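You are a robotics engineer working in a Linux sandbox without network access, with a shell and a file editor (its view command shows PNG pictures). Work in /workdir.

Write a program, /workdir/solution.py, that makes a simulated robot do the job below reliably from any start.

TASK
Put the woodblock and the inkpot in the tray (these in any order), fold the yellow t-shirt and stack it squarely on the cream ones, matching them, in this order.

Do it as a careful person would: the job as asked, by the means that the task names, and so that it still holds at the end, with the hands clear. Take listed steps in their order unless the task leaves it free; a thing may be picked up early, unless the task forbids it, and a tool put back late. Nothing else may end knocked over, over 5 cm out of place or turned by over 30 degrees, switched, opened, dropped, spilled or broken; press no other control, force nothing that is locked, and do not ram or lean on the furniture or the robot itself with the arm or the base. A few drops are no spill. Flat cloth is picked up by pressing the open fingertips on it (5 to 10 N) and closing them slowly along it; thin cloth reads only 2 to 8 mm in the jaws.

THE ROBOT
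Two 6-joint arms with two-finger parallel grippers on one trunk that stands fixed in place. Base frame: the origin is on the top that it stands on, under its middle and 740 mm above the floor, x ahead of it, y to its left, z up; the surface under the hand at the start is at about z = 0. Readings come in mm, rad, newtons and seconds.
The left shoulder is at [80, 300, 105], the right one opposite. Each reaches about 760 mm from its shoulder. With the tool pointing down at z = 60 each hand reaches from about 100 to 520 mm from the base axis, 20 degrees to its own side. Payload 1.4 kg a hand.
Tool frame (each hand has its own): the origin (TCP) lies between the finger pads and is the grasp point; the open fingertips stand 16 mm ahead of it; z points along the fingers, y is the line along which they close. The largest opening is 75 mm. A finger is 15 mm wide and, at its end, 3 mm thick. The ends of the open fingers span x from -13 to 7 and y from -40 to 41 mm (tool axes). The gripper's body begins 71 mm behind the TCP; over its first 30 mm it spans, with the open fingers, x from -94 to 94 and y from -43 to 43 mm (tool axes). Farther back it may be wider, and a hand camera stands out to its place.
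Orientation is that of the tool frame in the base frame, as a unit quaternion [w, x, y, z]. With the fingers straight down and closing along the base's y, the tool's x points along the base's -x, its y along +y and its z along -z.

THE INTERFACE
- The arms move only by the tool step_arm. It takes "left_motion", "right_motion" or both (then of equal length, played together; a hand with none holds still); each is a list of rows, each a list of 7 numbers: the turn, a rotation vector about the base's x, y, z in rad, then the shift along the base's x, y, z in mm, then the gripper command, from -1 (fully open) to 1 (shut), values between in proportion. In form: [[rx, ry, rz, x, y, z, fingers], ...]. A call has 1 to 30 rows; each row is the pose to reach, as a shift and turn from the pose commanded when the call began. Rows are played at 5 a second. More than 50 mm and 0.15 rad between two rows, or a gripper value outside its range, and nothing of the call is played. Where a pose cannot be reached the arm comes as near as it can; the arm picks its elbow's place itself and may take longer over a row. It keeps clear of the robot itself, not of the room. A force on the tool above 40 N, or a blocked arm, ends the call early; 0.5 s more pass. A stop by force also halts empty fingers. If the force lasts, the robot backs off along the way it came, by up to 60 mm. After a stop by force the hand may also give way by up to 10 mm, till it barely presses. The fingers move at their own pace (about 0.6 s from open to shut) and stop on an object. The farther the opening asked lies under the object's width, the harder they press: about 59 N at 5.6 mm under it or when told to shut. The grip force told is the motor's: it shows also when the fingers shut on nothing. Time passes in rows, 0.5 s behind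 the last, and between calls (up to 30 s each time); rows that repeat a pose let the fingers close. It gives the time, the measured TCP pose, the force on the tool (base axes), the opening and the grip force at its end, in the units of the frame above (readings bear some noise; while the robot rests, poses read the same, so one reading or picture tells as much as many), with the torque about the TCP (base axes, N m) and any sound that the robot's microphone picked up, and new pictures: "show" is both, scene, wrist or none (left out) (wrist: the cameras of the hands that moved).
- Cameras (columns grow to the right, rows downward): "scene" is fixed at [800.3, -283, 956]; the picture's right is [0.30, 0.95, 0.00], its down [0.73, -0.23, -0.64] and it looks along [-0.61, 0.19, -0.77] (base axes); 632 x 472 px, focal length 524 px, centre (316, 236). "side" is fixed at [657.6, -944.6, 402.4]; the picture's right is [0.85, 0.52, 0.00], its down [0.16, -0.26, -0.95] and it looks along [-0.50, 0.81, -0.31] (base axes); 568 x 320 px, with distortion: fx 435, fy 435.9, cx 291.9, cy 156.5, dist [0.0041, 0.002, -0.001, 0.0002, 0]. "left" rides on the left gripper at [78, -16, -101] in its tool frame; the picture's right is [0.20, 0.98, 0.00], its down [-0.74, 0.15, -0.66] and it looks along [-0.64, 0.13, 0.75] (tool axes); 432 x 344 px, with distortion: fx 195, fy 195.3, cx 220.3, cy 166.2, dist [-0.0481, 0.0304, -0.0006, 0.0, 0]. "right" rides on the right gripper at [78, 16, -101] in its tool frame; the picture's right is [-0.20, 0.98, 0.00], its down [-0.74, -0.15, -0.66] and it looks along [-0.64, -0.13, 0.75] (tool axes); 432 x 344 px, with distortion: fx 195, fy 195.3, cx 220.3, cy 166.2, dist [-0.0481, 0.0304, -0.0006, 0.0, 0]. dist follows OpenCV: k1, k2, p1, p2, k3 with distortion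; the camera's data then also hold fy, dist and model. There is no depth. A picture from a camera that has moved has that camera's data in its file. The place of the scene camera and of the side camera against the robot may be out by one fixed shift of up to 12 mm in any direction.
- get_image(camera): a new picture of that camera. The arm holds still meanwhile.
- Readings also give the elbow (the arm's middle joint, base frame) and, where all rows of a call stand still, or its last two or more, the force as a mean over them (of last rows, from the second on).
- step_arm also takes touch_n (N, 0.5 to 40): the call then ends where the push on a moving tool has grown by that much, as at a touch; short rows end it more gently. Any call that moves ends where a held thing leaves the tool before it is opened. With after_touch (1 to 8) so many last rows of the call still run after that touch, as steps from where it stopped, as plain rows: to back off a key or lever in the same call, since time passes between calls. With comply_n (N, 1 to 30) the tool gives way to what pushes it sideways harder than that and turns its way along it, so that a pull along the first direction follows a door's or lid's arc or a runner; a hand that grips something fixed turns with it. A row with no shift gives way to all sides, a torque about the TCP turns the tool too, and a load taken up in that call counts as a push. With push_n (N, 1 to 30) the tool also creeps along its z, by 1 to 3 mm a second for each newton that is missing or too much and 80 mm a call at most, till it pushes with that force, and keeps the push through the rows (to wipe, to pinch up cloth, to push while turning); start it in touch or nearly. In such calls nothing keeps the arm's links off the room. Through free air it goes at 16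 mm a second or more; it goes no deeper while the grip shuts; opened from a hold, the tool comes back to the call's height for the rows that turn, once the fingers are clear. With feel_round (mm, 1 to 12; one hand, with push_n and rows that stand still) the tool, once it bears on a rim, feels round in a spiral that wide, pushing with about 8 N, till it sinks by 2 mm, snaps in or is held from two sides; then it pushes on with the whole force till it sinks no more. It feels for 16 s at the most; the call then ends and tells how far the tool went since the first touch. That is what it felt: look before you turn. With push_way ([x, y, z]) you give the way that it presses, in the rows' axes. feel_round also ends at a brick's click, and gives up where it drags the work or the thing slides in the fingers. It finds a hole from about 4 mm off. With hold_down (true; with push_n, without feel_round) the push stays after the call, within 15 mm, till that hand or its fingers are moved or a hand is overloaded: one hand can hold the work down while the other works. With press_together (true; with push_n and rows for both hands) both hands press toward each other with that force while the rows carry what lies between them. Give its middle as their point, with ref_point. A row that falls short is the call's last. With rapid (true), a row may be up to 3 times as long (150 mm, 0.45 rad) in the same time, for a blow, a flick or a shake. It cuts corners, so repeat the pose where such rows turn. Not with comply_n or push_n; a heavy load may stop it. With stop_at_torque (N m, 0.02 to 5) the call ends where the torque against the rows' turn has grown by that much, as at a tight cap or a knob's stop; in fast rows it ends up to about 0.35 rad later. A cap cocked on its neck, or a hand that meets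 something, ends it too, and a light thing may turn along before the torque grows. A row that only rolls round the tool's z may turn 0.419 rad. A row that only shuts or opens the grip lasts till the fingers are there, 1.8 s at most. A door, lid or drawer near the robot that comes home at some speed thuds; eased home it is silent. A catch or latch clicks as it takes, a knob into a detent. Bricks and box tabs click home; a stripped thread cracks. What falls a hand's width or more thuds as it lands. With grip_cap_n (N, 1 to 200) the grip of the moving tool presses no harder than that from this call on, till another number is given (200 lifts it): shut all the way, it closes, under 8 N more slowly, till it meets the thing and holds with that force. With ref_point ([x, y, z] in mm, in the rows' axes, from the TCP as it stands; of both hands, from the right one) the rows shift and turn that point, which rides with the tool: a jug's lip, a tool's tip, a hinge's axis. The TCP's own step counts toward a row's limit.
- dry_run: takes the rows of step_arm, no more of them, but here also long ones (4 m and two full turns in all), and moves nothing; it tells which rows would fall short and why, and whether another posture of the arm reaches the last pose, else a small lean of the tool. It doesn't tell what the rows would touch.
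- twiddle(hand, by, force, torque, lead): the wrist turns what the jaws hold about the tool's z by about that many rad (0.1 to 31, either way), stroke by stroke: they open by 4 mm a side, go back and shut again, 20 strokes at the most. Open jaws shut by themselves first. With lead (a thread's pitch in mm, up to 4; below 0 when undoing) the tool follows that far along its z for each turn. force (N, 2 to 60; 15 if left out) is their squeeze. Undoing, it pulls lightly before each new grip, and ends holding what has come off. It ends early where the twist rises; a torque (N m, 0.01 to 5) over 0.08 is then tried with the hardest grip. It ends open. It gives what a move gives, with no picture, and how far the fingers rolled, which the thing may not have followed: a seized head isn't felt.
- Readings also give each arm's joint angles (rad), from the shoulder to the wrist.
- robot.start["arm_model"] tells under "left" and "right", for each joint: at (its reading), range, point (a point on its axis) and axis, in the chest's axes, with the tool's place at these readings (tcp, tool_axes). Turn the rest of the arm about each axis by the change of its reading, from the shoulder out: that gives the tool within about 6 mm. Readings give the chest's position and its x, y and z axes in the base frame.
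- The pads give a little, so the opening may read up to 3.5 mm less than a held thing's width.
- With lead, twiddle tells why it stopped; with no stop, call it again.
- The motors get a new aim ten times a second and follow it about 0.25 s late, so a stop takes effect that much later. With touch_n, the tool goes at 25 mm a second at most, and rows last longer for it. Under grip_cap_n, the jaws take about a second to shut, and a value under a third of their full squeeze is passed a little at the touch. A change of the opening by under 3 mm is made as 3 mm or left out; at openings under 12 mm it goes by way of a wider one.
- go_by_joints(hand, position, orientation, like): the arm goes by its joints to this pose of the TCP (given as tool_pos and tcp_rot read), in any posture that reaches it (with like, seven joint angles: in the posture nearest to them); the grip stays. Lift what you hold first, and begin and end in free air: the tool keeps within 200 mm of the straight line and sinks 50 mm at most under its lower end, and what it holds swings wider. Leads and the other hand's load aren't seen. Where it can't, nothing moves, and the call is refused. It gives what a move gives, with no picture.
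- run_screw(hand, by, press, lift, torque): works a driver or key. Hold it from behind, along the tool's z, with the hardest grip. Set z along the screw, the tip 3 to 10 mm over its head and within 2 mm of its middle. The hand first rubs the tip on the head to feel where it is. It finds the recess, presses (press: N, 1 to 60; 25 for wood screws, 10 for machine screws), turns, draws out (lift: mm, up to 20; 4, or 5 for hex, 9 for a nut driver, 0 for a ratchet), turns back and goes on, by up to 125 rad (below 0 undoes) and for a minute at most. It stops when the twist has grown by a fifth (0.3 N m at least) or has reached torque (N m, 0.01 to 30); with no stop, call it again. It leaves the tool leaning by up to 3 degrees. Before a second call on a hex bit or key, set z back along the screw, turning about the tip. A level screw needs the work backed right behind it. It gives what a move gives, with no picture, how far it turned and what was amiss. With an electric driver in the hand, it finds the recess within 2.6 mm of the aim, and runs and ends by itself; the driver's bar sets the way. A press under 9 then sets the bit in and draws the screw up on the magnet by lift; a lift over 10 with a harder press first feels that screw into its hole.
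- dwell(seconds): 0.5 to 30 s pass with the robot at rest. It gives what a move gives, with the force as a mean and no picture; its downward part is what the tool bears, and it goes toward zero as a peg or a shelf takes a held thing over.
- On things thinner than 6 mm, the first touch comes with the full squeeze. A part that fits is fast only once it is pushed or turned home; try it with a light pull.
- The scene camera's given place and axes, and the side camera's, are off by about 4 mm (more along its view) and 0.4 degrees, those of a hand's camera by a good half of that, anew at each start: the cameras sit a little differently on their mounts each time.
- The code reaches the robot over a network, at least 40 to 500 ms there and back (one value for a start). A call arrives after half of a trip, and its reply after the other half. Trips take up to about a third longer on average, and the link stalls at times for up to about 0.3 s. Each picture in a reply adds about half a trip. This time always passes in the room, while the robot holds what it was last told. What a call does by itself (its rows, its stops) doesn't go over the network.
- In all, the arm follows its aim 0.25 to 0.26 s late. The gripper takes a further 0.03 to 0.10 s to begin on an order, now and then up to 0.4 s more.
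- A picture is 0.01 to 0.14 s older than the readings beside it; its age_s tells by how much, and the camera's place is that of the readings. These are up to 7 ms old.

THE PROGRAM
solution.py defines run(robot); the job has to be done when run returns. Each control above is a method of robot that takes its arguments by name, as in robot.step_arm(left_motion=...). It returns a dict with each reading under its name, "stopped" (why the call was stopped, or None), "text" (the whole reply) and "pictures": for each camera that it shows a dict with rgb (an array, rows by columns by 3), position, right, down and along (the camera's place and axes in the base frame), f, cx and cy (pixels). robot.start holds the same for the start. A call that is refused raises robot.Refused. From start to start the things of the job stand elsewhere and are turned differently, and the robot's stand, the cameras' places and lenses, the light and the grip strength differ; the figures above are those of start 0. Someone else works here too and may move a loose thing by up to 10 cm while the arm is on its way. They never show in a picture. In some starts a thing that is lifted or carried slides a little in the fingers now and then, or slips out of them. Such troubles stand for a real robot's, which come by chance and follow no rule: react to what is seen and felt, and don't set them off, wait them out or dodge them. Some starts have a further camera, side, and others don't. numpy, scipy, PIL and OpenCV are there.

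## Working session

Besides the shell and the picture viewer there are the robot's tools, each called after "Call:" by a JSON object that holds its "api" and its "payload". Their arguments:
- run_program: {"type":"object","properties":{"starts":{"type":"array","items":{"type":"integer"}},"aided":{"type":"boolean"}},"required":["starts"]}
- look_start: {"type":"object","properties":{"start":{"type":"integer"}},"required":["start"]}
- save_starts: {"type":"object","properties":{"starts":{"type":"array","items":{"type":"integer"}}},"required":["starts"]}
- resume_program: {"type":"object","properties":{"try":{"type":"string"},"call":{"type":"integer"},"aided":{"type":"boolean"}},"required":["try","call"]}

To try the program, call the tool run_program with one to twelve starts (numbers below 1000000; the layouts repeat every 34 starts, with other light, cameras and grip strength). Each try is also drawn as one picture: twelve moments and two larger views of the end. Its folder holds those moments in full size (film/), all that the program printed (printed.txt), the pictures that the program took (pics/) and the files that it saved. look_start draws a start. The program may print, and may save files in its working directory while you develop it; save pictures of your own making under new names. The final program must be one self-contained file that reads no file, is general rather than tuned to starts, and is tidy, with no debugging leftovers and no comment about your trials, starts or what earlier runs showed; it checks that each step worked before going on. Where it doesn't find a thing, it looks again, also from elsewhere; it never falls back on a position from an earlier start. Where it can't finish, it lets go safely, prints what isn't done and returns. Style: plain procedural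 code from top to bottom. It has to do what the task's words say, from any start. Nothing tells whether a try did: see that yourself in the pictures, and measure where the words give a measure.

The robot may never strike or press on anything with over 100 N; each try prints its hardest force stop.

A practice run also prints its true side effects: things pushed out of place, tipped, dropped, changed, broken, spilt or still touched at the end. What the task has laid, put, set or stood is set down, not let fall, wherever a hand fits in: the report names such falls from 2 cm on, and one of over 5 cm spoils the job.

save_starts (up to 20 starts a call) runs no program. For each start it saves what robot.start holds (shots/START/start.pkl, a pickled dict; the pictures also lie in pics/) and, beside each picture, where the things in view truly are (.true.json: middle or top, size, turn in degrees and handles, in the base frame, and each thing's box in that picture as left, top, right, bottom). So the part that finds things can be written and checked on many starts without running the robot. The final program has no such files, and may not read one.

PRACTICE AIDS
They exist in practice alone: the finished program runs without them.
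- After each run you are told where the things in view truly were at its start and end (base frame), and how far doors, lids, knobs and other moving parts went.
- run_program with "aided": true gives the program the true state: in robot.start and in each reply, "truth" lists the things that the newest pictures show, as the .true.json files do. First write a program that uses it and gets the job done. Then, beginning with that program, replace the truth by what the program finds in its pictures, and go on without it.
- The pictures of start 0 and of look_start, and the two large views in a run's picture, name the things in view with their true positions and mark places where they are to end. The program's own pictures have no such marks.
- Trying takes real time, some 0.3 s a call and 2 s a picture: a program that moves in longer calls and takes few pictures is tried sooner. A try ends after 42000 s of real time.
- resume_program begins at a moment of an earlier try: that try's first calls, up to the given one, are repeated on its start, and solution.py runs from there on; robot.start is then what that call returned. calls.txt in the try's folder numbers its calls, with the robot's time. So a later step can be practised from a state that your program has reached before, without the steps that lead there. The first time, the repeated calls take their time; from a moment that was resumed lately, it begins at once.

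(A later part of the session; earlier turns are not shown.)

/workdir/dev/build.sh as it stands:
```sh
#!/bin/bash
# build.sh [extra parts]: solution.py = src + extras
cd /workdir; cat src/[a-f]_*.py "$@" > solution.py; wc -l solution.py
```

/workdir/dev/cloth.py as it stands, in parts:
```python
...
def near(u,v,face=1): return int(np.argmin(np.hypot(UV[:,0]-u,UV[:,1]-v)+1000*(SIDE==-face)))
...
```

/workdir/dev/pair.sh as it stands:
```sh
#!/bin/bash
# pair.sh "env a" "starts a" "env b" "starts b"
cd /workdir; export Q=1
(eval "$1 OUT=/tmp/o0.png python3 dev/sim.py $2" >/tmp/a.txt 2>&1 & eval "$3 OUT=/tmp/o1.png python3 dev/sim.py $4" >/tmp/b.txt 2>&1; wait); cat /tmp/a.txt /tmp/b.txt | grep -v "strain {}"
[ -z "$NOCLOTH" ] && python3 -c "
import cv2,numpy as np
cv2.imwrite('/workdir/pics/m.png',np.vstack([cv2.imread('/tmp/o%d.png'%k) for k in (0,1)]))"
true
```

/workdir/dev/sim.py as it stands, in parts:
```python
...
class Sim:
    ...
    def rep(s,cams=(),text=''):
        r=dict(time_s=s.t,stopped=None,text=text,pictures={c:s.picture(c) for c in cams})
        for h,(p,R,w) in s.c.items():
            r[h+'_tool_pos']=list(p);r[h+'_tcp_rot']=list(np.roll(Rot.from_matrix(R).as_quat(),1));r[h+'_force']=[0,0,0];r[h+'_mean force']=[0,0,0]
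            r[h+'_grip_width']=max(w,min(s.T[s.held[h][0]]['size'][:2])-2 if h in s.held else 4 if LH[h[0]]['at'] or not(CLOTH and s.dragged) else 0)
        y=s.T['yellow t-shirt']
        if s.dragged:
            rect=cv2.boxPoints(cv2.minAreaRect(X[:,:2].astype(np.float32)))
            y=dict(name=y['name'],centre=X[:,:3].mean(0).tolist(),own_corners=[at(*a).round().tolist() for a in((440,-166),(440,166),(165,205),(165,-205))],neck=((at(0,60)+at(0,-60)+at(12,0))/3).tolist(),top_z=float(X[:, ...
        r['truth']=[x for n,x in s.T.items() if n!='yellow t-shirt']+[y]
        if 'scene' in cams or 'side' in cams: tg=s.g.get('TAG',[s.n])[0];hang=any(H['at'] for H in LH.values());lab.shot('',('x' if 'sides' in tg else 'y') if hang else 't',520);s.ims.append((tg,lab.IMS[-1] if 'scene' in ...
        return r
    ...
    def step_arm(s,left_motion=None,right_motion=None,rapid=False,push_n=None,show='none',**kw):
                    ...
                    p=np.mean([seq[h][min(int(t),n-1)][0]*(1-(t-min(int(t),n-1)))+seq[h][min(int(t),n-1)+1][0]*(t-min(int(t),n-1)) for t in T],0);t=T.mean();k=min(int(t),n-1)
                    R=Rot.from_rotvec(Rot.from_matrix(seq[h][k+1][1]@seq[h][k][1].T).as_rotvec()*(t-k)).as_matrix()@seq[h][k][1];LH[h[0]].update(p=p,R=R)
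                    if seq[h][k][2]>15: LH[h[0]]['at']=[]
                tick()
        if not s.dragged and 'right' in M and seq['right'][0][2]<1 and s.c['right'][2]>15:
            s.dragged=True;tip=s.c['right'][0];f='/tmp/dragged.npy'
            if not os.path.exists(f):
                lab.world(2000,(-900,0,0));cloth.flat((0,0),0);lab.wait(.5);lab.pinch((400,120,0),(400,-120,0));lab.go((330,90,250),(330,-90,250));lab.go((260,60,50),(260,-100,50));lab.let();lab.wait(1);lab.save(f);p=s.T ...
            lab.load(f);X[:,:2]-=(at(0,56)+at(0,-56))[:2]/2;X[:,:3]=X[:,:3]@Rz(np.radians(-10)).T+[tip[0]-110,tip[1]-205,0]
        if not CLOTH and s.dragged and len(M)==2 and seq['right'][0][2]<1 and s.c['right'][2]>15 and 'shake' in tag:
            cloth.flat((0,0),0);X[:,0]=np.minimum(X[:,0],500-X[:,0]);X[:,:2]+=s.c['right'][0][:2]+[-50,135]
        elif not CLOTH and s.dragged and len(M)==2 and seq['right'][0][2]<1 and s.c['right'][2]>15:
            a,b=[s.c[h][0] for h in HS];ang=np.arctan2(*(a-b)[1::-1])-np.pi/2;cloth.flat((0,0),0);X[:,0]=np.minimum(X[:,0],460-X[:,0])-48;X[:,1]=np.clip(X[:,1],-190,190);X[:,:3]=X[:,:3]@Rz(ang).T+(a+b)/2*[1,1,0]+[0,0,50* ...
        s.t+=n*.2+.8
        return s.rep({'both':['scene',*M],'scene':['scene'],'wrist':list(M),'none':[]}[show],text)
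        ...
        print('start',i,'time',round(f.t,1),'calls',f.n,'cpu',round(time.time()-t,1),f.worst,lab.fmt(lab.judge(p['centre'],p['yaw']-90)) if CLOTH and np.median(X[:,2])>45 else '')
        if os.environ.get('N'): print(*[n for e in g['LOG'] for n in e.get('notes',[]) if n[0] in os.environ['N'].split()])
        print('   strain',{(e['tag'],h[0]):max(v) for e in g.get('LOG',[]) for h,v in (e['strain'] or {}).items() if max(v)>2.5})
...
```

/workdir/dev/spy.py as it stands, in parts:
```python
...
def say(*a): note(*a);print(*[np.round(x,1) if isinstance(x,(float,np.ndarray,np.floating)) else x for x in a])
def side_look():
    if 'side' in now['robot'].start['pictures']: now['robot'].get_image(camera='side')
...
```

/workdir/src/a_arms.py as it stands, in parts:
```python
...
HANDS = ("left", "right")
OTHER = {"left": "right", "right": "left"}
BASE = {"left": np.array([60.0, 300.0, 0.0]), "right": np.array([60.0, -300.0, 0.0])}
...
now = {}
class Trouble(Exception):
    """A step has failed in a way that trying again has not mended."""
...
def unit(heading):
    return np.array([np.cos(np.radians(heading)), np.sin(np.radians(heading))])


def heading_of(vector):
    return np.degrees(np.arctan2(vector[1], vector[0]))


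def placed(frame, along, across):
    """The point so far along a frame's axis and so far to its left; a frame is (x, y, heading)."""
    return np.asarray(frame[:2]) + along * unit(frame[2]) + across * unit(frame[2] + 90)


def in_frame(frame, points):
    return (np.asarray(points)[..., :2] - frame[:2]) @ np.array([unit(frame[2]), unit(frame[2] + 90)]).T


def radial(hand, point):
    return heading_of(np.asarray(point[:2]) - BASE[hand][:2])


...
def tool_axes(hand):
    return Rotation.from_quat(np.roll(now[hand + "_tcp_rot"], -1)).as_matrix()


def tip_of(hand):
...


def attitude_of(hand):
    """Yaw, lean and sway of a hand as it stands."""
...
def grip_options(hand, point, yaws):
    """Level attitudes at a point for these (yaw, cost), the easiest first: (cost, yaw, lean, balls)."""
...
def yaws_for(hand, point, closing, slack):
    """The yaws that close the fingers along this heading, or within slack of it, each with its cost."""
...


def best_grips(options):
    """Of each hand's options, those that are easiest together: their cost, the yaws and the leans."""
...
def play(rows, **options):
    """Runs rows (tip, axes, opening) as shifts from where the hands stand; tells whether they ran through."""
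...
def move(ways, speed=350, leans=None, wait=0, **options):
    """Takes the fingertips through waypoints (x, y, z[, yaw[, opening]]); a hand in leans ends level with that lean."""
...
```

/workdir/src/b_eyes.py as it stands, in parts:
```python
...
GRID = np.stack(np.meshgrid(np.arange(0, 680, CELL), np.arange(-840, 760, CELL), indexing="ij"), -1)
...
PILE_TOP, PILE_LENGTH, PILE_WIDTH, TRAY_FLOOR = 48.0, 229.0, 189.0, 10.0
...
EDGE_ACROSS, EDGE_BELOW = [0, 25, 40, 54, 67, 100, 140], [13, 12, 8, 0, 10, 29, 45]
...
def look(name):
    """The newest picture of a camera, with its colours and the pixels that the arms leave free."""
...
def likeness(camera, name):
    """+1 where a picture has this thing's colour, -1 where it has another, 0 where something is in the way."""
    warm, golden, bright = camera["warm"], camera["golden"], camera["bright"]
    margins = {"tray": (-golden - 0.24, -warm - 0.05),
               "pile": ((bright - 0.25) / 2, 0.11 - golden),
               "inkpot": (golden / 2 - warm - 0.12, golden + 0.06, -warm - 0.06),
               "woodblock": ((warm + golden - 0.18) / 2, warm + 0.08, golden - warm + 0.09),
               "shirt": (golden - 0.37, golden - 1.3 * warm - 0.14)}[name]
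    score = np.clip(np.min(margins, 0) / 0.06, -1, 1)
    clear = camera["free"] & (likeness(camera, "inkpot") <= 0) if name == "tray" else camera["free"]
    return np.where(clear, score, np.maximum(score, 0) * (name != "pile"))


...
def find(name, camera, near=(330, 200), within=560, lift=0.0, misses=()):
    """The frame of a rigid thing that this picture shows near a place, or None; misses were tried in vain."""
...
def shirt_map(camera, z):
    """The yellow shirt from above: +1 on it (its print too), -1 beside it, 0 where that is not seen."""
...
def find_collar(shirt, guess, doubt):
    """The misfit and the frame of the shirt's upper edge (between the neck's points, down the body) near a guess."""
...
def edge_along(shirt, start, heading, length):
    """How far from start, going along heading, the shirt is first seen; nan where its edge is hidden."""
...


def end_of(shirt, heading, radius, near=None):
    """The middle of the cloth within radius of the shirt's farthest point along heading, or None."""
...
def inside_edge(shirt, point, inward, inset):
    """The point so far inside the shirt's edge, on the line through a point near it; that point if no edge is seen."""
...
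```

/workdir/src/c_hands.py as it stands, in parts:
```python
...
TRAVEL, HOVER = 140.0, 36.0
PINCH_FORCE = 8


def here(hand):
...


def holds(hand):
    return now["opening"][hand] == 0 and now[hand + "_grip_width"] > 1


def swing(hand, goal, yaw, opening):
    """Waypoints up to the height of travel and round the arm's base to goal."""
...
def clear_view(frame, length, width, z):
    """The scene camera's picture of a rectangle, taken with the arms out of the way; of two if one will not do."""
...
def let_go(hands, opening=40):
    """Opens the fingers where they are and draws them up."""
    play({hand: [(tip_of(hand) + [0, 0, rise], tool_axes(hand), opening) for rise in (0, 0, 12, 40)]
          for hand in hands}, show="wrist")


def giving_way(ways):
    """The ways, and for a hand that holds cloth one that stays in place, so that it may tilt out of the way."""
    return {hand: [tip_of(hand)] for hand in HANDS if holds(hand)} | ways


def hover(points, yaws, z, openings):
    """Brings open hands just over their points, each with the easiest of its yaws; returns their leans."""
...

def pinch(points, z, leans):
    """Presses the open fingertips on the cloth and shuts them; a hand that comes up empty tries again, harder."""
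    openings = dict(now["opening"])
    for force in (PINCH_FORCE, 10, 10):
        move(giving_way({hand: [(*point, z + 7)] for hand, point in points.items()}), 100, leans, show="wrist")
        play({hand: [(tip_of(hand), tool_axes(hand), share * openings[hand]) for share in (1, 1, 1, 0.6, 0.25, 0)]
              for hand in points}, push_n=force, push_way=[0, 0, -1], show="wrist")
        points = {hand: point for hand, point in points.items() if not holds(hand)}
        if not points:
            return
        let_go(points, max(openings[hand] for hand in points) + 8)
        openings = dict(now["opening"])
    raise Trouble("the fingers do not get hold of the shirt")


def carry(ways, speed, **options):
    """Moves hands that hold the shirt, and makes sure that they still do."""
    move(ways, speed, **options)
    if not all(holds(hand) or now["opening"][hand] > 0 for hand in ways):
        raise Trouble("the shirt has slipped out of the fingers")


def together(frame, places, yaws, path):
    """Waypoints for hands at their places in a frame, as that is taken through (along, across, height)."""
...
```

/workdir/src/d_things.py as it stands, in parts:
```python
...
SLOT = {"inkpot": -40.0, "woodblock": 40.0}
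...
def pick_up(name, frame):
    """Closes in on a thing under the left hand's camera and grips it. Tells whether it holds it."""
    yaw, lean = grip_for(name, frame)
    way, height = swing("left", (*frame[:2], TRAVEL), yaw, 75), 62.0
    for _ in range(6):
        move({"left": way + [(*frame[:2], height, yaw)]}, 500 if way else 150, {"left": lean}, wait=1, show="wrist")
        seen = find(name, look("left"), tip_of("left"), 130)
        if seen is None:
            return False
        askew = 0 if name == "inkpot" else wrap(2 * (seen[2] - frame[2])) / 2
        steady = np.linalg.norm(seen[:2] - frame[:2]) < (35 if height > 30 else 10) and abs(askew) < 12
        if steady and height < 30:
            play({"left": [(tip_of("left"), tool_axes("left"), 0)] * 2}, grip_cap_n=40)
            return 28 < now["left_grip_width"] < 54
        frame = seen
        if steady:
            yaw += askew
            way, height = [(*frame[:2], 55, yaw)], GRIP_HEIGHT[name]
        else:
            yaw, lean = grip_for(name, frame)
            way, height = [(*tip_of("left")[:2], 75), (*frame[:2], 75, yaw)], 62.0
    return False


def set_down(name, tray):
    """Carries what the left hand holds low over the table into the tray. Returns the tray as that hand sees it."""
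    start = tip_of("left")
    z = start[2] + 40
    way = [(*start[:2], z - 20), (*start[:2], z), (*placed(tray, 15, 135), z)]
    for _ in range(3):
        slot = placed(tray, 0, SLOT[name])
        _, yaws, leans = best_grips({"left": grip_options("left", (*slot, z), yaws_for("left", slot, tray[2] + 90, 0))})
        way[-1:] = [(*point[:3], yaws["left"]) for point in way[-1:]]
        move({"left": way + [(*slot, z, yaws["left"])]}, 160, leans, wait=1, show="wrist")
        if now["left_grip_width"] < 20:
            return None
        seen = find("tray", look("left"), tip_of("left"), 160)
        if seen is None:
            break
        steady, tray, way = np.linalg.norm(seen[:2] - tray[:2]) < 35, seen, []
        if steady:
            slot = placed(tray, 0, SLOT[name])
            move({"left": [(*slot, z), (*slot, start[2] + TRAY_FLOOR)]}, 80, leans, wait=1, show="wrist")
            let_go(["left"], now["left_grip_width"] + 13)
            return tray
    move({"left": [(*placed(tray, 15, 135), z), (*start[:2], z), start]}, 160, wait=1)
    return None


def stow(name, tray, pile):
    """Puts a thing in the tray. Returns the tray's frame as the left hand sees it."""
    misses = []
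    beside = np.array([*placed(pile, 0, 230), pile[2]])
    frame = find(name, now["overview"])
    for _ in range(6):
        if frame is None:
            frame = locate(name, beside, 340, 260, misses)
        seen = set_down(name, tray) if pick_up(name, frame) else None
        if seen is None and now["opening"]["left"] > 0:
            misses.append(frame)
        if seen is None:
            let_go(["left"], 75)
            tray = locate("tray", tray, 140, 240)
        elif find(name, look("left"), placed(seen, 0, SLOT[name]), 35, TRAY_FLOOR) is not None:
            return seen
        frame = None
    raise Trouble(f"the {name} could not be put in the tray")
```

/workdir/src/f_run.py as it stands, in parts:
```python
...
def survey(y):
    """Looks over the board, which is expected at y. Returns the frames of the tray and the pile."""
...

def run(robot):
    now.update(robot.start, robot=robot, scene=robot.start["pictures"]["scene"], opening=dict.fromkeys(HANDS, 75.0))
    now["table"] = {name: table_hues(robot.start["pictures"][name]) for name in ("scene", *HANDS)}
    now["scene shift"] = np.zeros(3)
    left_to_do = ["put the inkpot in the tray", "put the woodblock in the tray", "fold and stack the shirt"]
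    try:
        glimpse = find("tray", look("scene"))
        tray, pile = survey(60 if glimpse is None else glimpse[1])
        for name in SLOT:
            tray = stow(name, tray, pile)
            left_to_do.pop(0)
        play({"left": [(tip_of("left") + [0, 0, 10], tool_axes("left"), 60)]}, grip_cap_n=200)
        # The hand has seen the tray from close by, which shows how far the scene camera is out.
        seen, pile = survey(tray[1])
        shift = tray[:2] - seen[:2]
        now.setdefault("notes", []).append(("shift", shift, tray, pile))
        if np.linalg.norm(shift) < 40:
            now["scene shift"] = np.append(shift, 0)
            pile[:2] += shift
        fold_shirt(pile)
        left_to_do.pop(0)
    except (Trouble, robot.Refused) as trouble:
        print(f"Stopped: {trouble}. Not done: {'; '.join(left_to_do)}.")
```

```bash
cd /workdir; cp -r src /tmp/src007; python3 - <<'E'
import re
def sub(f,a,b):
    s=open(f).read();assert s.count(a)==1,(f,a,s.count(a));open(f,'w').write(s.replace(a,b))
c='src/c_hands.py'
sub(c,'PINCH_FORCE = 8\n','')
sub(c,'now[hand + "_grip_width"] > 1\n','now[hand + "_grip_width"] > 0.5\n')
sub(c,'''    """Opens the fingers where they are and draws them up."""
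    play({hand: [(tip_of(hand) + [0, 0, rise], tool_axes(hand), opening) for rise in (0, 0, 12, 40)]
          for hand in hands}, show="wrist")''','''    """Opens the fingers where they are and draws them back and up."""
    play({hand: [(tip_of(hand) - back * tool_axes(hand)[:, 2] + [0, 0, rise], tool_axes(hand), opening)
                 for back, rise in ((0, 0), (0, 0), (12, 3), (25, 20))] for hand in hands}, show="wrist")''')
s=open(c).read();a=s.index('def pinch(');b=s.index('def carry(')
s=s[:a]+'''def pinch(points, z, leans, widths, force, nudges):
    """Presses the open fingertips on the cloth and shuts them.

    A hand that holds less or more than widths tries again, shifted by the first or the second of its nudges.
    """
    openings = dict(now["opening"])
    for tries_left in (2, 1, 0):
        # A leaning hand slides forward as it presses.
        aims = {hand: [(*(point - leans[hand] / 4 * unit(here(hand)[3])), z + 7)] for hand, point in points.items()}
        move(giving_way(aims), 100, {hand: leans[hand] for hand in points}, show="wrist")
        play({hand: [(tip_of(hand), tool_axes(hand), share * openings[hand]) for share in (1, 1, 1, 0.6, 0.25, 0)]
              for hand in points}, push_n=force, push_way=[0, 0, -1], show="wrist")
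        held = {hand: now[hand + "_grip_width"] for hand in points}
        now.setdefault("notes", []).append(("held", held))
        points = {hand: point + nudges[hand][int(held[hand] > widths[1])] for hand, point in points.items()
                  if held[hand] < 1.5 or tries_left and not widths[0] <= held[hand] <= widths[1]}
        if not points:
            return
        let_go(points, max(openings[hand] for hand in points))
        force = 10
    raise Trouble("the fingers do not get hold of the shirt")


'''+s[b:]
open(c,'w').write(s)

d='src/d_things.py'
s=open(d).read();a=s.index('def set_down(');b=s.index('def stow(')
s=s[:a]+'''def set_down(name, tray, pile):
    """Carries what the left hand holds low over the table into the tray. Returns the tray as that hand sees it."""
    start, held_lean = tip_of("left"), attitude_of("left")[1]
    corner = placed(tray, 15, max(140, in_frame(tray, placed(pile, -PILE_LENGTH / 2, PILE_WIDTH / 2))[1] + 56))
    low = start[2] + 25
    way = [(*start[:2], low - 12), (*start[:2], low), (*(corner + 0.25 * (start[:2] - corner)), low)]
    for _ in range(3):
        slot = placed(tray, 0, SLOT[name])
        options = grip_options("left", (*slot, start[2] + 30), yaws_for("left", slot, tray[2] + 90, 10))
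        _, yaw, lean, _ = min(options, key=lambda option: option[0] + ((option[2] - held_lean) / 25) ** 2)
        high = start[2] + 50 + 24 * abs(np.sin(np.radians(lean - held_lean)))
        way += [(*corner, high, yaw)] if way else []
        move({"left": way + [(*slot, high, yaw)]}, 160, {"left": lean}, wait=1, show="wrist")
        if now["left_grip_width"] < 20:
            return None
        seen = find("tray", look("left"), tip_of("left"), 160)
        if seen is None:
            break
        steady, tray, way = np.linalg.norm(seen[:2] - tray[:2]) < 35, seen, []
        if steady:
            slot = placed(tray, 0, SLOT[name])
            move({"left": [(*slot, high), (*slot, high - 50 + TRAY_FLOOR)]}, 80, {"left": lean}, wait=1, show="wrist")
            let_go(["left"], now["left_grip_width"] + 13)
            return tray
    move({"left": [(*corner, high), (*start[:2], low), start]}, 160, {"left": held_lean}, wait=1)
    return None


'''+s[b:]
s=s.replace('seen = set_down(name, tray) if','seen = set_down(name, tray, pile) if')
open(d,'w').write(s)

sub('src/b_eyes.py','''    clear = camera["free"] & (likeness(camera, "inkpot") <= 0) if name == "tray" else camera["free"]
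''','''    cover = {"tray": "inkpot", "pile": "shirt"}.get(name)
    clear = camera["free"] & (likeness(camera, cover) <= 0) if cover else camera["free"]
''')
E
cat > src/e_shirt.py <<'E'


# ---------------------------------------------------------------- the shirt

SHOULDER, FOLD_LINE = 115.0, 95.0
HEM, LENGTH = 37.0, 222.0
SHIFT, SPEED, JAWS = 45.0, 200, 60.0
END, FAR, TOUCH = 70, 125, 20


def see_shirt(frame, length, width, z):
    """A map of the shirt, which is expected within this rectangle."""
    now["overview"] = clear_view(frame, length, width, z)
    shirt = shirt_map(now["overview"], z)
    if not (shirt > 0).any():
        raise Trouble("the shirt is nowhere to be seen")
    return shirt


def drag_out(pile):
    """Drags the heap by its sleeve toward the left arm, which draws the shoulders out. Returns where the collar goes."""
    heap = GRID[shirt_map(now["overview"], 20) > 0]
    middle = heap.mean(0) if len(heap) > 1000 else (260, pile[1] - 560)
    cuff = end_of(see_shirt((*middle, 0), 300, 340, 3), 108, 32)
    yaw = min(40, radial("right", cuff) + 105)
    leans = hover({"right": cuff}, {"right": [(yaw, 0)]}, 0, {"right": 34})
    closer = end_of(shirt_map(look("right"), 3), 108, 32, cuff)
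    cuff = cuff if closer is None else closer
    pinch({"right": cuff}, 0, leans, (1.5, 9), 8, {"right": [-8 * unit(108)] * 2})
    # A heap near the robot is drawn outward too, so that the right hand finds room at its shoulder.
    outward = max(270 - cuff[0], 0)
    goal = np.array([320 + outward / 4, max(min(placed(pile, -63, -155)[1], max(cuff[1] + 310, -60)), -80)])
    on_pile = in_frame(pile, goal)[1] > -150
    first = cuff + 60 * unit(95 if cuff[0] > 230 or cuff[1] > -300 else 50)
    second = (335 + 0.7 * outward, max(first[1] + 30, goal[1] - 150))
    end = (*goal, 16 + PILE_TOP * on_pile)
    leans = best_grips({"right": grip_options("right", end, [(yaw, 0)])})[2]
    carry({"right": [(*cuff, 134), (*first, 134), (*second, 134), (*(goal + [outward / 5, -40]), 128), end],
           "left": [here("left"), here("left"), (290, max(goal[1] + 280, 220), 170, 0)]}, 250, leans=leans)
    let_go(["right"])
    return np.array([*(goal - [120, 200]), -12])


def shoulder_point(shirt, collar, across):
    """A point just inside the shirt's upper edge, so far from its middle, and the heading from the edge inward."""
    inward = collar[2] - np.sign(across) * 25
    point = placed(collar, np.interp(abs(across), EDGE_ACROSS, EDGE_BELOW), across) + 7 * unit(inward)
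    return inside_edge(shirt, point, inward, 7), inward


def side_places(length, side):
    """Where the hands pinch the halved shirt, from its collar: on the line of the first side fold."""
    return {"left": (length - 27, side * FOLD_LINE), "right": (74, side * FOLD_LINE)}


def plan_halving(pile):
    """Where the halved shirt's collar is to lie and how high, and on which side it is then easiest to pinch."""
    places = [(*placed(pile, -LENGTH / 2, -side * shift), pile[2], PILE_TOP, side, (SHIFT - shift) / 50)
              for side in (-1, 1) for shift in (SHIFT, SHIFT - 20)]
    places += [(*placed((360, min(pile[1] - 290, -20), -12), -LENGTH / 2, 0), -12, 0.0, 1, 1)]
    options = []
    for *frame, z, side, cost in places:
        for hand, place in side_places(LENGTH, side).items():
            point = placed(frame, *place)
            easiest = grip_options(hand, (*point, z), yaws_for(hand, point, frame[2] + 90, 15))[0]
            cost += easiest[0] + (max(easiest[2] - 15, 0) / 15) ** 2
        options.append((cost, side, z, *frame))
    _, side, z, *frame = min(options)
    now.setdefault("notes", []).append(("plan", np.round(options, 1)[:, :3].tolist()))
    return np.array(frame), z, side


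def take_shoulders(shirt, collar, target, z):
    """Pinches both shoulders, with yaws that also serve for laying the collar down at target."""
    spots = {hand: shoulder_point(shirt, collar, across) for hand, across in zip(HANDS, (SHOULDER, -SHOULDER))}
    yaws, nudges = {}, {}
    for hand, (point, inward) in spots.items():
        end = (*placed(target, *in_frame(collar, point)), z)
        yaws[hand] = [(yaw, cost + grip_options(hand, end, [(yaw + target[2] - collar[2], 0)])[0][0])
                      for yaw, cost in yaws_for(hand, point, inward, 25)]
        nudges[hand] = (6 * unit(inward), 12 * unit(heading_of(collar[:2] - point)) - 4 * unit(inward))
    leans = hover({hand: spots[hand][0] for hand in HANDS}, yaws, 0, dict.fromkeys(HANDS, 30))
    pinch({hand: inside_edge(shirt_map(look(hand), 4), *spots[hand], 7) for hand in HANDS}, 0, leans, (1.8, 3.6), 8, nudges)


def fold_in_half(target, z):
    """Hangs the shirt from its shoulders and lays it down at target, its lower half under its chest."""
    line = tip_of("left") - tip_of("right")
    half = np.linalg.norm(line[:2]) / 2 + 4
    below = np.interp(half - 4, EDGE_ACROSS, EDGE_BELOW) + 5
    top = z + 48 - below
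    yaws = {hand: here(hand)[3] + target[2] + 90 - heading_of(line) for hand in HANDS}
    places = {"left": (0, half), "right": (0, -half)}
    hang = together(target, places, yaws, [(HEM + 5, 0, top + 405)])
    rise = {hand: [(*tip_of(hand)[:2], 90), (370, tip_of(hand)[1], 400), (370, hang[hand][0][1], top + 420)]
            for hand in HANDS}
    carry({hand: rise[hand] + hang[hand] for hand in HANDS}, 300, wait=3, show="scene")
    carry(together(target, places, yaws, [(HEM + 20, 0, top + 362), (LENGTH + 40, 0, top + 172)]), SPEED, wait=1, show="scene")
    back = together(target, places, yaws, [(LENGTH + 30, 0, top + 166), (below + 18, 0, z + 28)])
    leans = best_grips({hand: grip_options(hand, back[hand][-1][:3], [(yaws[hand], 0)]) for hand in HANDS})[2]
    carry(back, SPEED, leans=leans)
    carry(together(target, places, yaws, [(below, 0, z + 8)]), 100, leans=leans, show="wrist")
    line = (*(tip_of("left") + tip_of("right"))[:2] / 2, heading_of(tip_of("left") - tip_of("right")) - 90)
    let_go(HANDS)
    return np.array([*placed(line, -below, 0), line[2]])


def take_side(place, z, side):
    """Pinches the halved shirt through all its layers on the line of one side fold. Returns its collar and length."""
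    shirt = see_shirt((*placed(place, LENGTH / 2, 0), place[2]), 280, 360, z + 10)
    misfit, collar = find_collar(shirt, place, np.array([25, 20, 10]))
    now.setdefault("notes", []).append(("collar3", misfit, collar, place))
    collar = place + (collar - place) * [0.7, 0.5, 0.25] * (misfit < 3.5)
    lengths = [300 - edge_along(shirt, placed(collar, 300, side * across), collar[2] + 180, 160) for across in (0, 60, 90)]
    length = np.nanmedian(lengths + [LENGTH])
    now.setdefault("notes", []).append(("lengths", lengths))
    for hand, inward, inset, least in (("left", collar[2] + 180, 27, 3.0), ("right", collar[2], 47, 3.8)):
        point = placed(collar, *side_places(length, side)[hand])
        leans = hover({hand: point}, {hand: yaws_for(hand, point, collar[2] + 90, 15)}, z, {hand: JAWS})
        closer = inside_edge(shirt_map(look(hand), z + 10), point, inward, inset)
        now.setdefault("notes", []).append(("aim", hand, point, closer))
        pinch({hand: point + 0.7 * (closer - point)}, z, leans, (least, 12), 10, {hand: [12 * unit(inward)] * 2})
    return collar, length


def fold_sides(collar, length, z, side, pile):
    """Hangs the halved shirt from the line of one side fold and lays it on the pile, both sides under its middle."""
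    yaws = {hand: here(hand)[3] + pile[2] - collar[2] for hand in HANDS}
    held = {hand: in_frame(collar, tip_of(hand)) for hand in HANDS}
    places = {hand: (held[hand][0] - length / 2 + taut, 0) for hand, taut in zip(HANDS, (5, -5))}
    path = [(0, side * across, PILE_TOP + height)
            for across, height in ((TOUCH + 15, 345), (TOUCH, 295), (-FAR, 162), (5 - FAR, 154), (END - 10, 28), (END, 12))]
    ways = together(pile, places, yaws, path)
    rise = together(collar, held, yaws, [(0, -20 * side, z + 100), (0, -50 * side, z + 300)])
    # The hand whose fingers would point away from the shirt's middle ends upright; the other one makes room.
    upright = "left" if side < 0 else "right"
    leans = best_grips({upright: grip_options(upright, ways[upright][-1][:3], [(yaws[upright], 0)])})[2]
    carry({hand: rise[hand] + ways[hand][:1] for hand in HANDS}, 250, wait=5, show="scene")
    carry({hand: ways[hand][1:3] for hand in HANDS}, SPEED, wait=1, show="scene")
    carry({hand: ways[hand][3:5] for hand in HANDS}, SPEED, leans=leans)
    carry({hand: ways[hand][5:] for hand in HANDS}, 100, leans=leans, show="wrist")
    let_go(HANDS, 35)


def fold_shirt(pile):
    place = drag_out(pile)
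    shirt = see_shirt(place + [70, 0, 0], 240, 480, 4)
    misfit, collar = find_collar(shirt, place, np.array([60, 60, 35]))
    now.setdefault("notes", []).append(("collar1", misfit, collar, place, find("pile", now["overview"], pile, 120)))
    if misfit > 6:
        raise Trouble("the collar is not to be seen")
    target, z, side = plan_halving(pile)
    now.setdefault("notes", []).append(("target", target, z, side))
    take_shoulders(shirt, collar, target, z)
    collar, length = take_side(fold_in_half(target, z), z, side)
    fold_sides(collar, length, z, side, pile)
    now["pile"] = pile
    see_shirt(pile, 330, 300, PILE_TOP + 20)
E
python3 - <<'E'
f='/workdir/src/f_run.py';s=open(f).read()
a=s.index('        # The hand has seen');b=s.index('        fold_shirt(pile)')
s=s[:a]+s[b:].replace('fold_shirt(pile)','fold_shirt(sight_pile(survey(tray[1])[1]))')
s=s.replace('def run(robot):','''def sight_pile(pile):
    """Looks at the pile from just above with each hand, which shows how far the scene camera is out for the hands."""
    errors = []
    for hand, along in (("left", -20), ("right", -70)):
        point = placed(pile, along, 0)
        yaws = yaws_for(hand, point, pile[2] + 90, 15)
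        if grip_options(hand, (*point, PILE_TOP + HOVER), yaws)[0][0] < 1.5:
            hover({hand: point}, {hand: yaws}, PILE_TOP, {hand: 75})
            seen = find("pile", look(hand), pile, 60)
            now.setdefault("notes", []).append(("sight", hand, seen, pile))
            errors += [seen[:2] - pile[:2]] if seen is not None and np.linalg.norm(seen[:2] - pile[:2]) < 45 else []
            move({hand: swing(hand, (330, 240 * np.sign(BASE[hand][1]) + max(pile[1], 0) * (hand == "left"), 170), 0, 75)}, 600)
    now["scene shift"] = np.append(np.sum(errors or [[0, 0]], 0) / (len(errors) + 0.4), 0)
    return pile + now["scene shift"]


def run(robot):''')
open(f,'w').write(s)
E
cat > dev/var.py <<'E'
PILES={0:(359,42),3:(430,-12),9:(339,78),6:(362,-27),13:(382,62),19:(410,190),22:(389,-15),26:(387,58),24:(404,100),5:(415,97),11:(409,147),17:(353,-2)}
def truepile(): b=TRUTH['cream1'];return np.array([*b['centre'][:2],b['yaw']%180-90])
def before(spy):
    c=[TRUTH[n]['centre'] for n in('cream1',) if n in TRUTH] or [(0,0)];me=min(PILES,key=lambda k:np.hypot(*np.subtract(PILES[k],c[0][:2])));k=list(PILES).index(me)
    V=dict(SHOULDER=[110,120][k%2],TOUCH=[30,15,0][k%3],FAR=[118,126,134][k%3],JAWS=[60,50][k//2%2],END=[70,74][k//2%2]);globals().update(V);VAR.update(V,k=k);say('me',me,*V.values())
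def report(t):
    y=TRUTH['yellow t-shirt'];c=in_frame(truepile(),y['corners']);say(t,c.min(0).round(),c.max(0).round(),in_frame(truepile(),y['neck']).round(),y['top_z'])
def after():
    if 'pile' not in now: return
    pile=now['pile'];side_look();report('end')
    move({'right':swing('right',(300,-330,170),0,50)},600)
    for a,b in((40,-40),(-70,40)):
        p=placed(pile,a,b);move({'left':swing('left',(*p,170),0,75)},500,show='wrist')
    if VAR['k']%4<2: return
    for a,b in((-50,70),(20,70),(85,70),(85,0),(85,-70),(20,-70),(-50,-70)):
        p=placed(pile,a,b);c,y,l=best_grips({'left':grip_options('left',(*p,58),[(radial('left',p),0)])})
        if c<3: move({'left':[(*tip_of('left')[:2],115),(*p,115,y['left'],30),(*p,56)]},300,l,wait=1)
    let_go(['left']);see_shirt(pile,330,300,68);side_look();report('patted')
E
sed -i "s/if not CLOTH and s.dragged and len(M)==2 and seq\['right'\]\[0\]\[2\]<1 and s.c\['right'\]\[2\]>15 and 'shake' in tag:/if 0:/; s/else 4 if LH\[h\[0\]\]\['at'\] or not(CLOTH and s.dragged) else 0/else (4.2 if 'side' in str(s.g.get('TAG')) else 2.6) if LH[h[0]]['at'] or not(CLOTH and s.dragged) else 0/; s/+\[tip\[0\]-110,tip\[1\]-205,0\]/+[tip[0]-120,tip[1]-205,0]/" dev/sim.py
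dev/build.sh dev/spy.py dev/var.py; time N="target sight plan" NOCLOTH=1 dev/pair.sh "" "0 3 9 6 13 19" "" "22 26 24 5 11 17"
```

```text
984 solution.py
start 0 time 100.0 calls 50 cpu 10.8 {} 
('sight', 'left', array([351.6,  42.1,   0. ]), array([345.5,  40. ,   0. ])) ('sight', 'right', array([343.9,  46. ,   0. ]), array([345.5,  40. ,   0. ])) ('plan', [[0.5, -1.0, 48.0], [1.3, -1.0, 48.0], [0.5, 1.0, 48.0], [1.3, 1.0, 48.0], [7.0, 1.0, 0.0]]) ('target', array([236.3,  88.4,   0. ]), 48.0, -1)
start 3 time 97.6 calls 50 cpu 8.3 {} 
('sight', 'left', array([430. ,  -4.1,   0. ]), array([421.7, -14. ,  -7. ])) ('sight', 'right', array([415.7,  -3.7,  -8. ]), array([421.7, -14. ,  -7. ])) ('plan', [[3.6, -1.0, 48.0], [4.1, -1.0, 48.0], [2.2, 1.0, 48.0], [2.7, 1.0, 48.0], [21.3, 1.0, 0.0]]) ('target', array([307. , -36.7,  -7. ]), 48.0, 1)
start 9 time 128.6 calls 64 cpu 10.9 {('stow.set_down', 'gap'): 1, ('stow.let_go', 'gap'): -3, ('fold_in_half.carry', 'left', 'jump'): 0.8} 
('sight', 'left', array([342. ,  70.3,   4. ]), array([334.5,  80.1,   7. ])) ('sight', 'right', array([322.3,  81.3,   8. ]), array([334.5,  80.1,   7. ])) ('plan', [[0.3, -1.0, 48.0], [0.7, -1.0, 48.0], [0.5, 1.0, 48.0], [1.9, 1.0, 48.0], [4.7, 1.0, 0.0]]) ('target', array([216.9, 107.7,   7. ]), 48.0, -1)
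   strain {('stow.set_down', 'l'): 5.0}
start 6 time 113.0 calls 59 cpu 8.9 {} 
('sight', 'left', array([368.1, -19.9,  -8. ]), array([366. , -35.5, -16. ])) ('sight', 'right', array([347.6, -21.6, -13. ]), array([366. , -35.5, -16. ])) ('plan', [[1.7, -1.0, 48.0], [2.9, -1.0, 48.0], [0.6, 1.0, 48.0], [1.0, 1.0, 48.0], [36.1, 1.0, 0.0]]) ('target', array([240.1, -35.8, -16. ]), 48.0, 1)
start 13 time 105.8 calls 52 cpu 8.7 {} 
('sight', 'left', array([377.7,  67.6,   0. ]), array([374.,  58.,   0.])) ('sight', 'right', array([367.7,  67.7,   0. ]), array([374.,  58.,   0.])) ('plan', [[0.5, -1.0, 48.0], [1.3, -1.0, 48.0], [1.6, 1.0, 48.0], [2.9, 1.0, 48.0], [6.2, 1.0, 0.0]]) ('target', array([261.9, 111. ,   0. ]), 48.0, -1)
start 19 time 96.2 calls 48 cpu 8.0 {('take_side.hover', 'gap'): 10, ('take_side.pinch', 'gap'): 10, ('fold_sides.carry', 'right', 'unreach'): -0.71, ('fold_sides.let_go', 'right', 'unreach'): -0.8, ('fold_sides.let_go', 'gap'): 4, ('see_shirt.clear_view', 'right', 'unreach'): 0, ('see_shirt.clear_view', 'right', 'jump'): 0.93} 
('sight', 'left', array([413.9, 192. ,   0. ]), array([409.6, 195.9,   0. ])) ('plan', [[3.8, -1.0, 48.0], [3.0, -1.0, 48.0], [33.9, 1.0, 48.0], [54.6, 1.0, 48.0], [1.5, 1.0, 0.0]]) ('target', array([251.4, -73.8, -12. ]), 0.0, 1)
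   strain {('take_side.hover', 'l'): 2.8, ('take_side.pinch', 'l'): 3.7, ('fold_sides.carry', 'r'): 46.5, ('see_shirt.clear_view', 'r'): 4.8}
start 22 time 114.0 calls 59 cpu 11.5 {} 
('sight', 'left', array([390. ,  -7.7,  -7. ]), array([384.4,  -8. , -16. ])) ('sight', 'right', array([374. ,  -9.3, -15. ]), array([384.4,  -8. , -16. ])) ('plan', [[2.5, -1.0, 48.0], [2.9, -1.0, 48.0], [1.2, 1.0, 48.0], [2.0, 1.0, 48.0], [23.6, 1.0, 0.0]]) ('target', array([263.3, -21.1, -16. ]), 48.0, 1)
start 26 time 130.0 calls 65 cpu 11.1 {} 
('sight', 'left', array([387.6,  58.1,   0. ]), array([378.7,  71.7,   0. ])) ('sight', 'right', array([373.9,  67.7,   0. ]), array([378.7,  71.7,   0. ])) ('plan', [[0.9, -1.0, 48.0], [1.3, -1.0, 48.0], [1.6, 1.0, 48.0], [2.9, 1.0, 48.0], [6.3, 1.0, 0.0]]) ('target', array([269.4, 109.4,   0. ]), 48.0, -1)
start 24 time 98.8 calls 50 cpu 9.0 {('fold_in_half.carry', 'left', 'jump'): 0.66, ('fold_sides.carry', 'gap'): 15, ('fold_sides.let_go', 'gap'): 15} 
('sight', 'left', array([398. ,  92.3,   2. ]), array([390., 104.,   7.])) ('sight', 'right', array([393.9,  90.3,   0. ]), array([390., 104.,   7.])) ('plan', [[0.9, -1.0, 48.0], [1.3, -1.0, 48.0], [2.5, 1.0, 48.0], [4.0, 1.0, 48.0], [4.2, 1.0, 0.0]]) ('target', array([279.3, 124.5,   7. ]), 48.0, -1)
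start 5 time 98.4 calls 50 cpu 8.1 {('fold_sides.carry', 'gap'): 14, ('fold_sides.let_go', 'gap'): 14} 
('sight', 'left', array([420. ,  90.4,   0. ]), array([415.1,  94.3,   0. ])) ('sight', 'right', array([399.9,  99.7,   0. ]), array([415.1,  94.3,   0. ])) ('plan', [[1.1, -1.0, 48.0], [1.4, -1.0, 48.0], [3.8, 1.0, 48.0], [5.6, 1.0, 48.0], [4.1, 1.0, 0.0]]) ('target', array([299.8, 139.9,   0. ]), 48.0, -1)
start 11 time 124.2 calls 61 cpu 9.1 {('fold_sides.carry', 'gap'): 15, ('fold_sides.let_go', 'gap'): 15} 
('sight', 'left', array([399.5, 143.9,  16. ]), array([388.5, 150. ,  20. ])) ('sight', 'right', array([394.5, 139.9,  13. ]), array([388.5, 150. ,  20. ])) ('plan', [[1.0, -1.0, 48.0], [1.1, -1.0, 48.0], [3.5, 1.0, 48.0], [4.0, 1.0, 48.0], [2.7, 1.0, 0.0]]) ('target', array([275.9, 147.5,  20. ]), 48.0, -1)
start 17 time 112.8 calls 59 cpu 8.7 {} 
('sight', 'left', array([358.1,  -9.5,   0. ]), array([353.1,   6.3,   0. ])) ('sight', 'right', array([337.9,   1.7,   2. ]), array([353.1,   6.3,   0. ])) ('plan', [[1.5, -1.0, 48.0], [2.8, -1.0, 48.0], [0.3, 1.0, 48.0], [0.7, 1.0, 48.0], [18.6, 1.0, 0.0]]) ('target', array([237.8, -47.2,   0. ]), 48.0, 1)
real	1m0.543s
user	1m54.795s
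sys	0m2.803s
```

```bash
cd /workdir; python3 - <<'E'
f='src/e_shirt.py';s=open(f).read()
s=s.replace('''    leans = best_grips({upright: grip_options(upright, ways[upright][-1][:3], [(yaws[upright], 0)])})[2]
''','''    cost, _, leans = best_grips({upright: grip_options(upright, ways[upright][-1][:3], [(yaws[upright], 0)])})
    leans = leans if cost < 1.5 else {}
''');open(f,'w').write(s)
E
sed -i "s/        if os.environ.get('N'):/        if os.environ.get('L'): [print(e['tag'],np.array(e['r'].get('left_tool_pos',0)).round(),np.array(e['r'].get('right_tool_pos',0)).round(),e['strain'] and {h:max(v) for h,v in e['strain'].items()},e.get('notes')) for e in g['LOG'] if any(t in e['tag'] for t in os.environ['L'].split())]\n&/" dev/sim.py
dev/build.sh dev/spy.py dev/var.py; L="stow surv" NOCLOTH=1 dev/pair.sh "" "9" "" "19" | cut -c1-220
```

```text
985 solution.py
start 9 time 128.6 calls 64 cpu 10.1 {('stow.set_down', 'gap'): 1, ('stow.let_go', 'gap'): -3, ('fold_in_half.carry', 'left', 'jump'): 0.8} 
survey.clear_view [277. 300. 186.] [ 157. -663.  185.] {'left': 0.2, 'right': 0.1} []
survey.clear_view [276. 300. 185.] [ 213. -147.  185.] {'left': 0.1, 'right': 0.0} [('tray', [0.98]), ('pile', [0.74]), ('inkpot', [0.93, 0.77])]
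stow.pick_up [288. 269.  78.] [ 213. -147.  185.] {'left': 0.0} [('inkpot', [0.98])]
stow.pick_up [286. 262.  29.] [ 213. -147.  185.] {'left': 0.0} [('inkpot', [0.97])]
stow.pick_up [286. 262.  29.] [ 213. -147.  185.] None []
stow.set_down [152.  17.  81.] [ 213. -147.  185.] {'left': 5.0} [('tray', [0.8])]
stow.set_down [153.  14.  41.] [ 213. -147.  185.] {'left': 0.5} []
stow.let_go [155.  14.  86.] [ 213. -147.  185.] None [('inkpot', [0.95]), ('woodblock', [0.65, 0.39, 0.34])]
stow.pick_up [426. 284.  78.] [ 213. -147.  185.] {'left': 0.3} [('woodblock', [0.67])]
stow.pick_up [424. 279.  21.] [ 213. -147.  185.] {'left': 0.0} [('woodblock', [0.67])]
stow.pick_up [424. 279.  21.] [ 213. -147.  185.] None []
stow.set_down [142.  94.  71.] [ 213. -147.  185.] {'left': 0.0} [('tray', [0.64])]
stow.set_down [140.  92.  31.] [ 213. -147.  185.] {'left': 0.0} []
stow.let_go [140.  92.  76.] [ 213. -147.  185.] None [('woodblock', [0.6])]
survey.clear_view [269. 245. 185.] [  60. -676.  185.] {'left': 0.0, 'right': 0.0} []
survey.clear_view [269. 245. 185.] [ 326. -566.  185.] {'left': 0.0, 'right': 0.0} [('tray', [0.68]), ('pile', [0.72])]
   strain {('stow.set_down', 'l'): 5.0}
start 19 time 96.0 calls 48 cpu 7.9 {('take_side.hover', 'gap'): 10, ('take_side.pinch', 'gap'): 10} 
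survey.clear_view [169. 486. 185.] [ 277. -300.  186.] {'left': 0.0, 'right': 0.2} [('tray', [0.98]), ('pile', [0.8]), ('inkpot', [0.97])]
stow.pick_up [428. 448.  78.] [ 277. -300.  186.] {'left': 0.1} [('inkpot', [0.98])]
stow.pick_up [429. 446.  29.] [ 277. -300.  186.] {'left': 0.0} [('inkpot', [0.98])]
stow.pick_up [429. 446.  29.] [ 277. -300.  186.] None []
stow.set_down [213. 169.  79.] [ 277. -300.  186.] {'left': 0.1} [('tray', [0.8])]
stow.set_down [214. 167.  39.] [ 277. -300.  186.] {'left': 0.0} []
stow.let_go [214. 167.  84.] [ 277. -300.  186.] None [('inkpot', [0.96]), ('woodblock', [-0.27, 0.64, 0.35])]
stow.pick_up [520. 440.  77.] [ 277. -300.  186.] {'left': 0.2} [('woodblock', [0.66])]
stow.pick_up [522. 436.  20.] [ 277. -300.  186.] {'left': 0.1} [('woodblock', [0.65])]
stow.pick_up [522. 436.  20.] [ 277. -300.  186.] None []
stow.set_down [223. 246.  79.] [ 277. -300.  186.] {'left': 0.1} [('tray', [0.65])]
stow.set_down [221. 246.  39.] [ 277. -300.  186.] {'left': 0.4} []
stow.let_go [223. 246.  84.] [ 277. -300.  186.] None [('woodblock', [0.6])]
survey.clear_view [269. 356. 185.] [ 276. -300.  185.] {'left': 0.1, 'right': 0.1} [('tray', [0.67]), ('pile', [0.8])]
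   strain {('take_side.hover', 'l'): 2.8, ('take_side.pinch', 'l'): 3.7}
```

```bash
cd /workdir; python3 - <<'E'
def sub(f,a,b):
    s=open(f).read();assert s.count(a)==1,(f,a,s.count(a));open(f,'w').write(s.replace(a,b))
sub('src/c_hands.py','''    """The ways, and for a hand that holds cloth one that stays in place, so that it may tilt out of the way."""
    return {hand: [tip_of(hand)] for hand in HANDS if holds(hand)} | ways
''','''    """The ways, and one for the other hand: if it holds cloth, it stays and may tilt; else it steps aside if near."""
    for hand, outward in zip(HANDS, (1, -1)):
        if hand not in ways and holds(hand):
            return ways | {hand: [tip_of(hand)]}
        if hand not in ways:
            edge = max(outward * point[1] for point in ways[OTHER[hand]]) + 260
            if outward * tip_of(hand)[1] < edge:
                return ways | {hand: swing(hand, (290, outward * max(edge + 30, 300), 170), 0, now["opening"][hand])}
    return ways
''')
sub('src/d_things.py','''    for _ in range(6):
        move({"left": way + [(*frame[:2], height, yaw)]}, 500 if way else 150, {"left": lean}, wait=1, show="wrist")
''','''    aside = {"right": swing("right", (280, -330, 170), 0, 75)} if tip_of("right")[1] > -280 else {}
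    for _ in range(6):
        move(aside | {"left": way + [(*frame[:2], height, yaw)]}, 500, {"left": lean}, wait=1, show="wrist")
        aside = {}
''')
sub('src/f_run.py','''            move({hand: swing(hand, (330, 240 * np.sign(BASE[hand][1]) + max(pile[1], 0) * (hand == "left"), 170), 0, 75)}, 600)
''','')
E
dev/build.sh dev/spy.py dev/var.py; NOCLOTH=1 dev/pair.sh "" "9 6 3" "" "19 24 17" | cut -c1-250;  TAGS="take_side.clear sides see_sh" COLS=5 W=330 dev/pair.sh "" "3" "MAT=1" "26"
```

```text
993 solution.py
start 9 time 124.8 calls 62 cpu 12.2 {('fold_in_half.carry', 'left', 'jump'): 0.8} 
start 6 time 111.2 calls 57 cpu 8.3 {} 
start 3 time 95.4 calls 48 cpu 8.3 {} 
start 19 time 94.6 calls 47 cpu 8.4 {('take_side.hover', 'gap'): 10, ('take_side.pinch', 'gap'): 10} 
   strain {('take_side.hover', 'l'): 2.8, ('take_side.pinch', 'l'): 3.7}
start 24 time 95.8 calls 48 cpu 8.8 {('fold_in_half.carry', 'left', 'jump'): 0.66, ('fold_sides.carry', 'gap'): 15, ('fold_sides.let_go', 'gap'): 15} 
start 17 time 110.6 calls 57 cpu 8.3 {} 
start 3 time 100.2 calls 51 cpu 44.4 {} W 224 L 242 y0 -120 y1 104 x0 -130 x1 112 wn 184 wf 206 fill 81 neck 18 top 49 med 24 sd 11 steep 28
start 26 time 126.8 calls 63 cpu 39.1 {} W 208 L 258 y0 -90 y1 118 x0 -104 x1 154 wn 190 wf 200 fill 86 neck -1 top 67 med 26 sd 11 steep 43
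```

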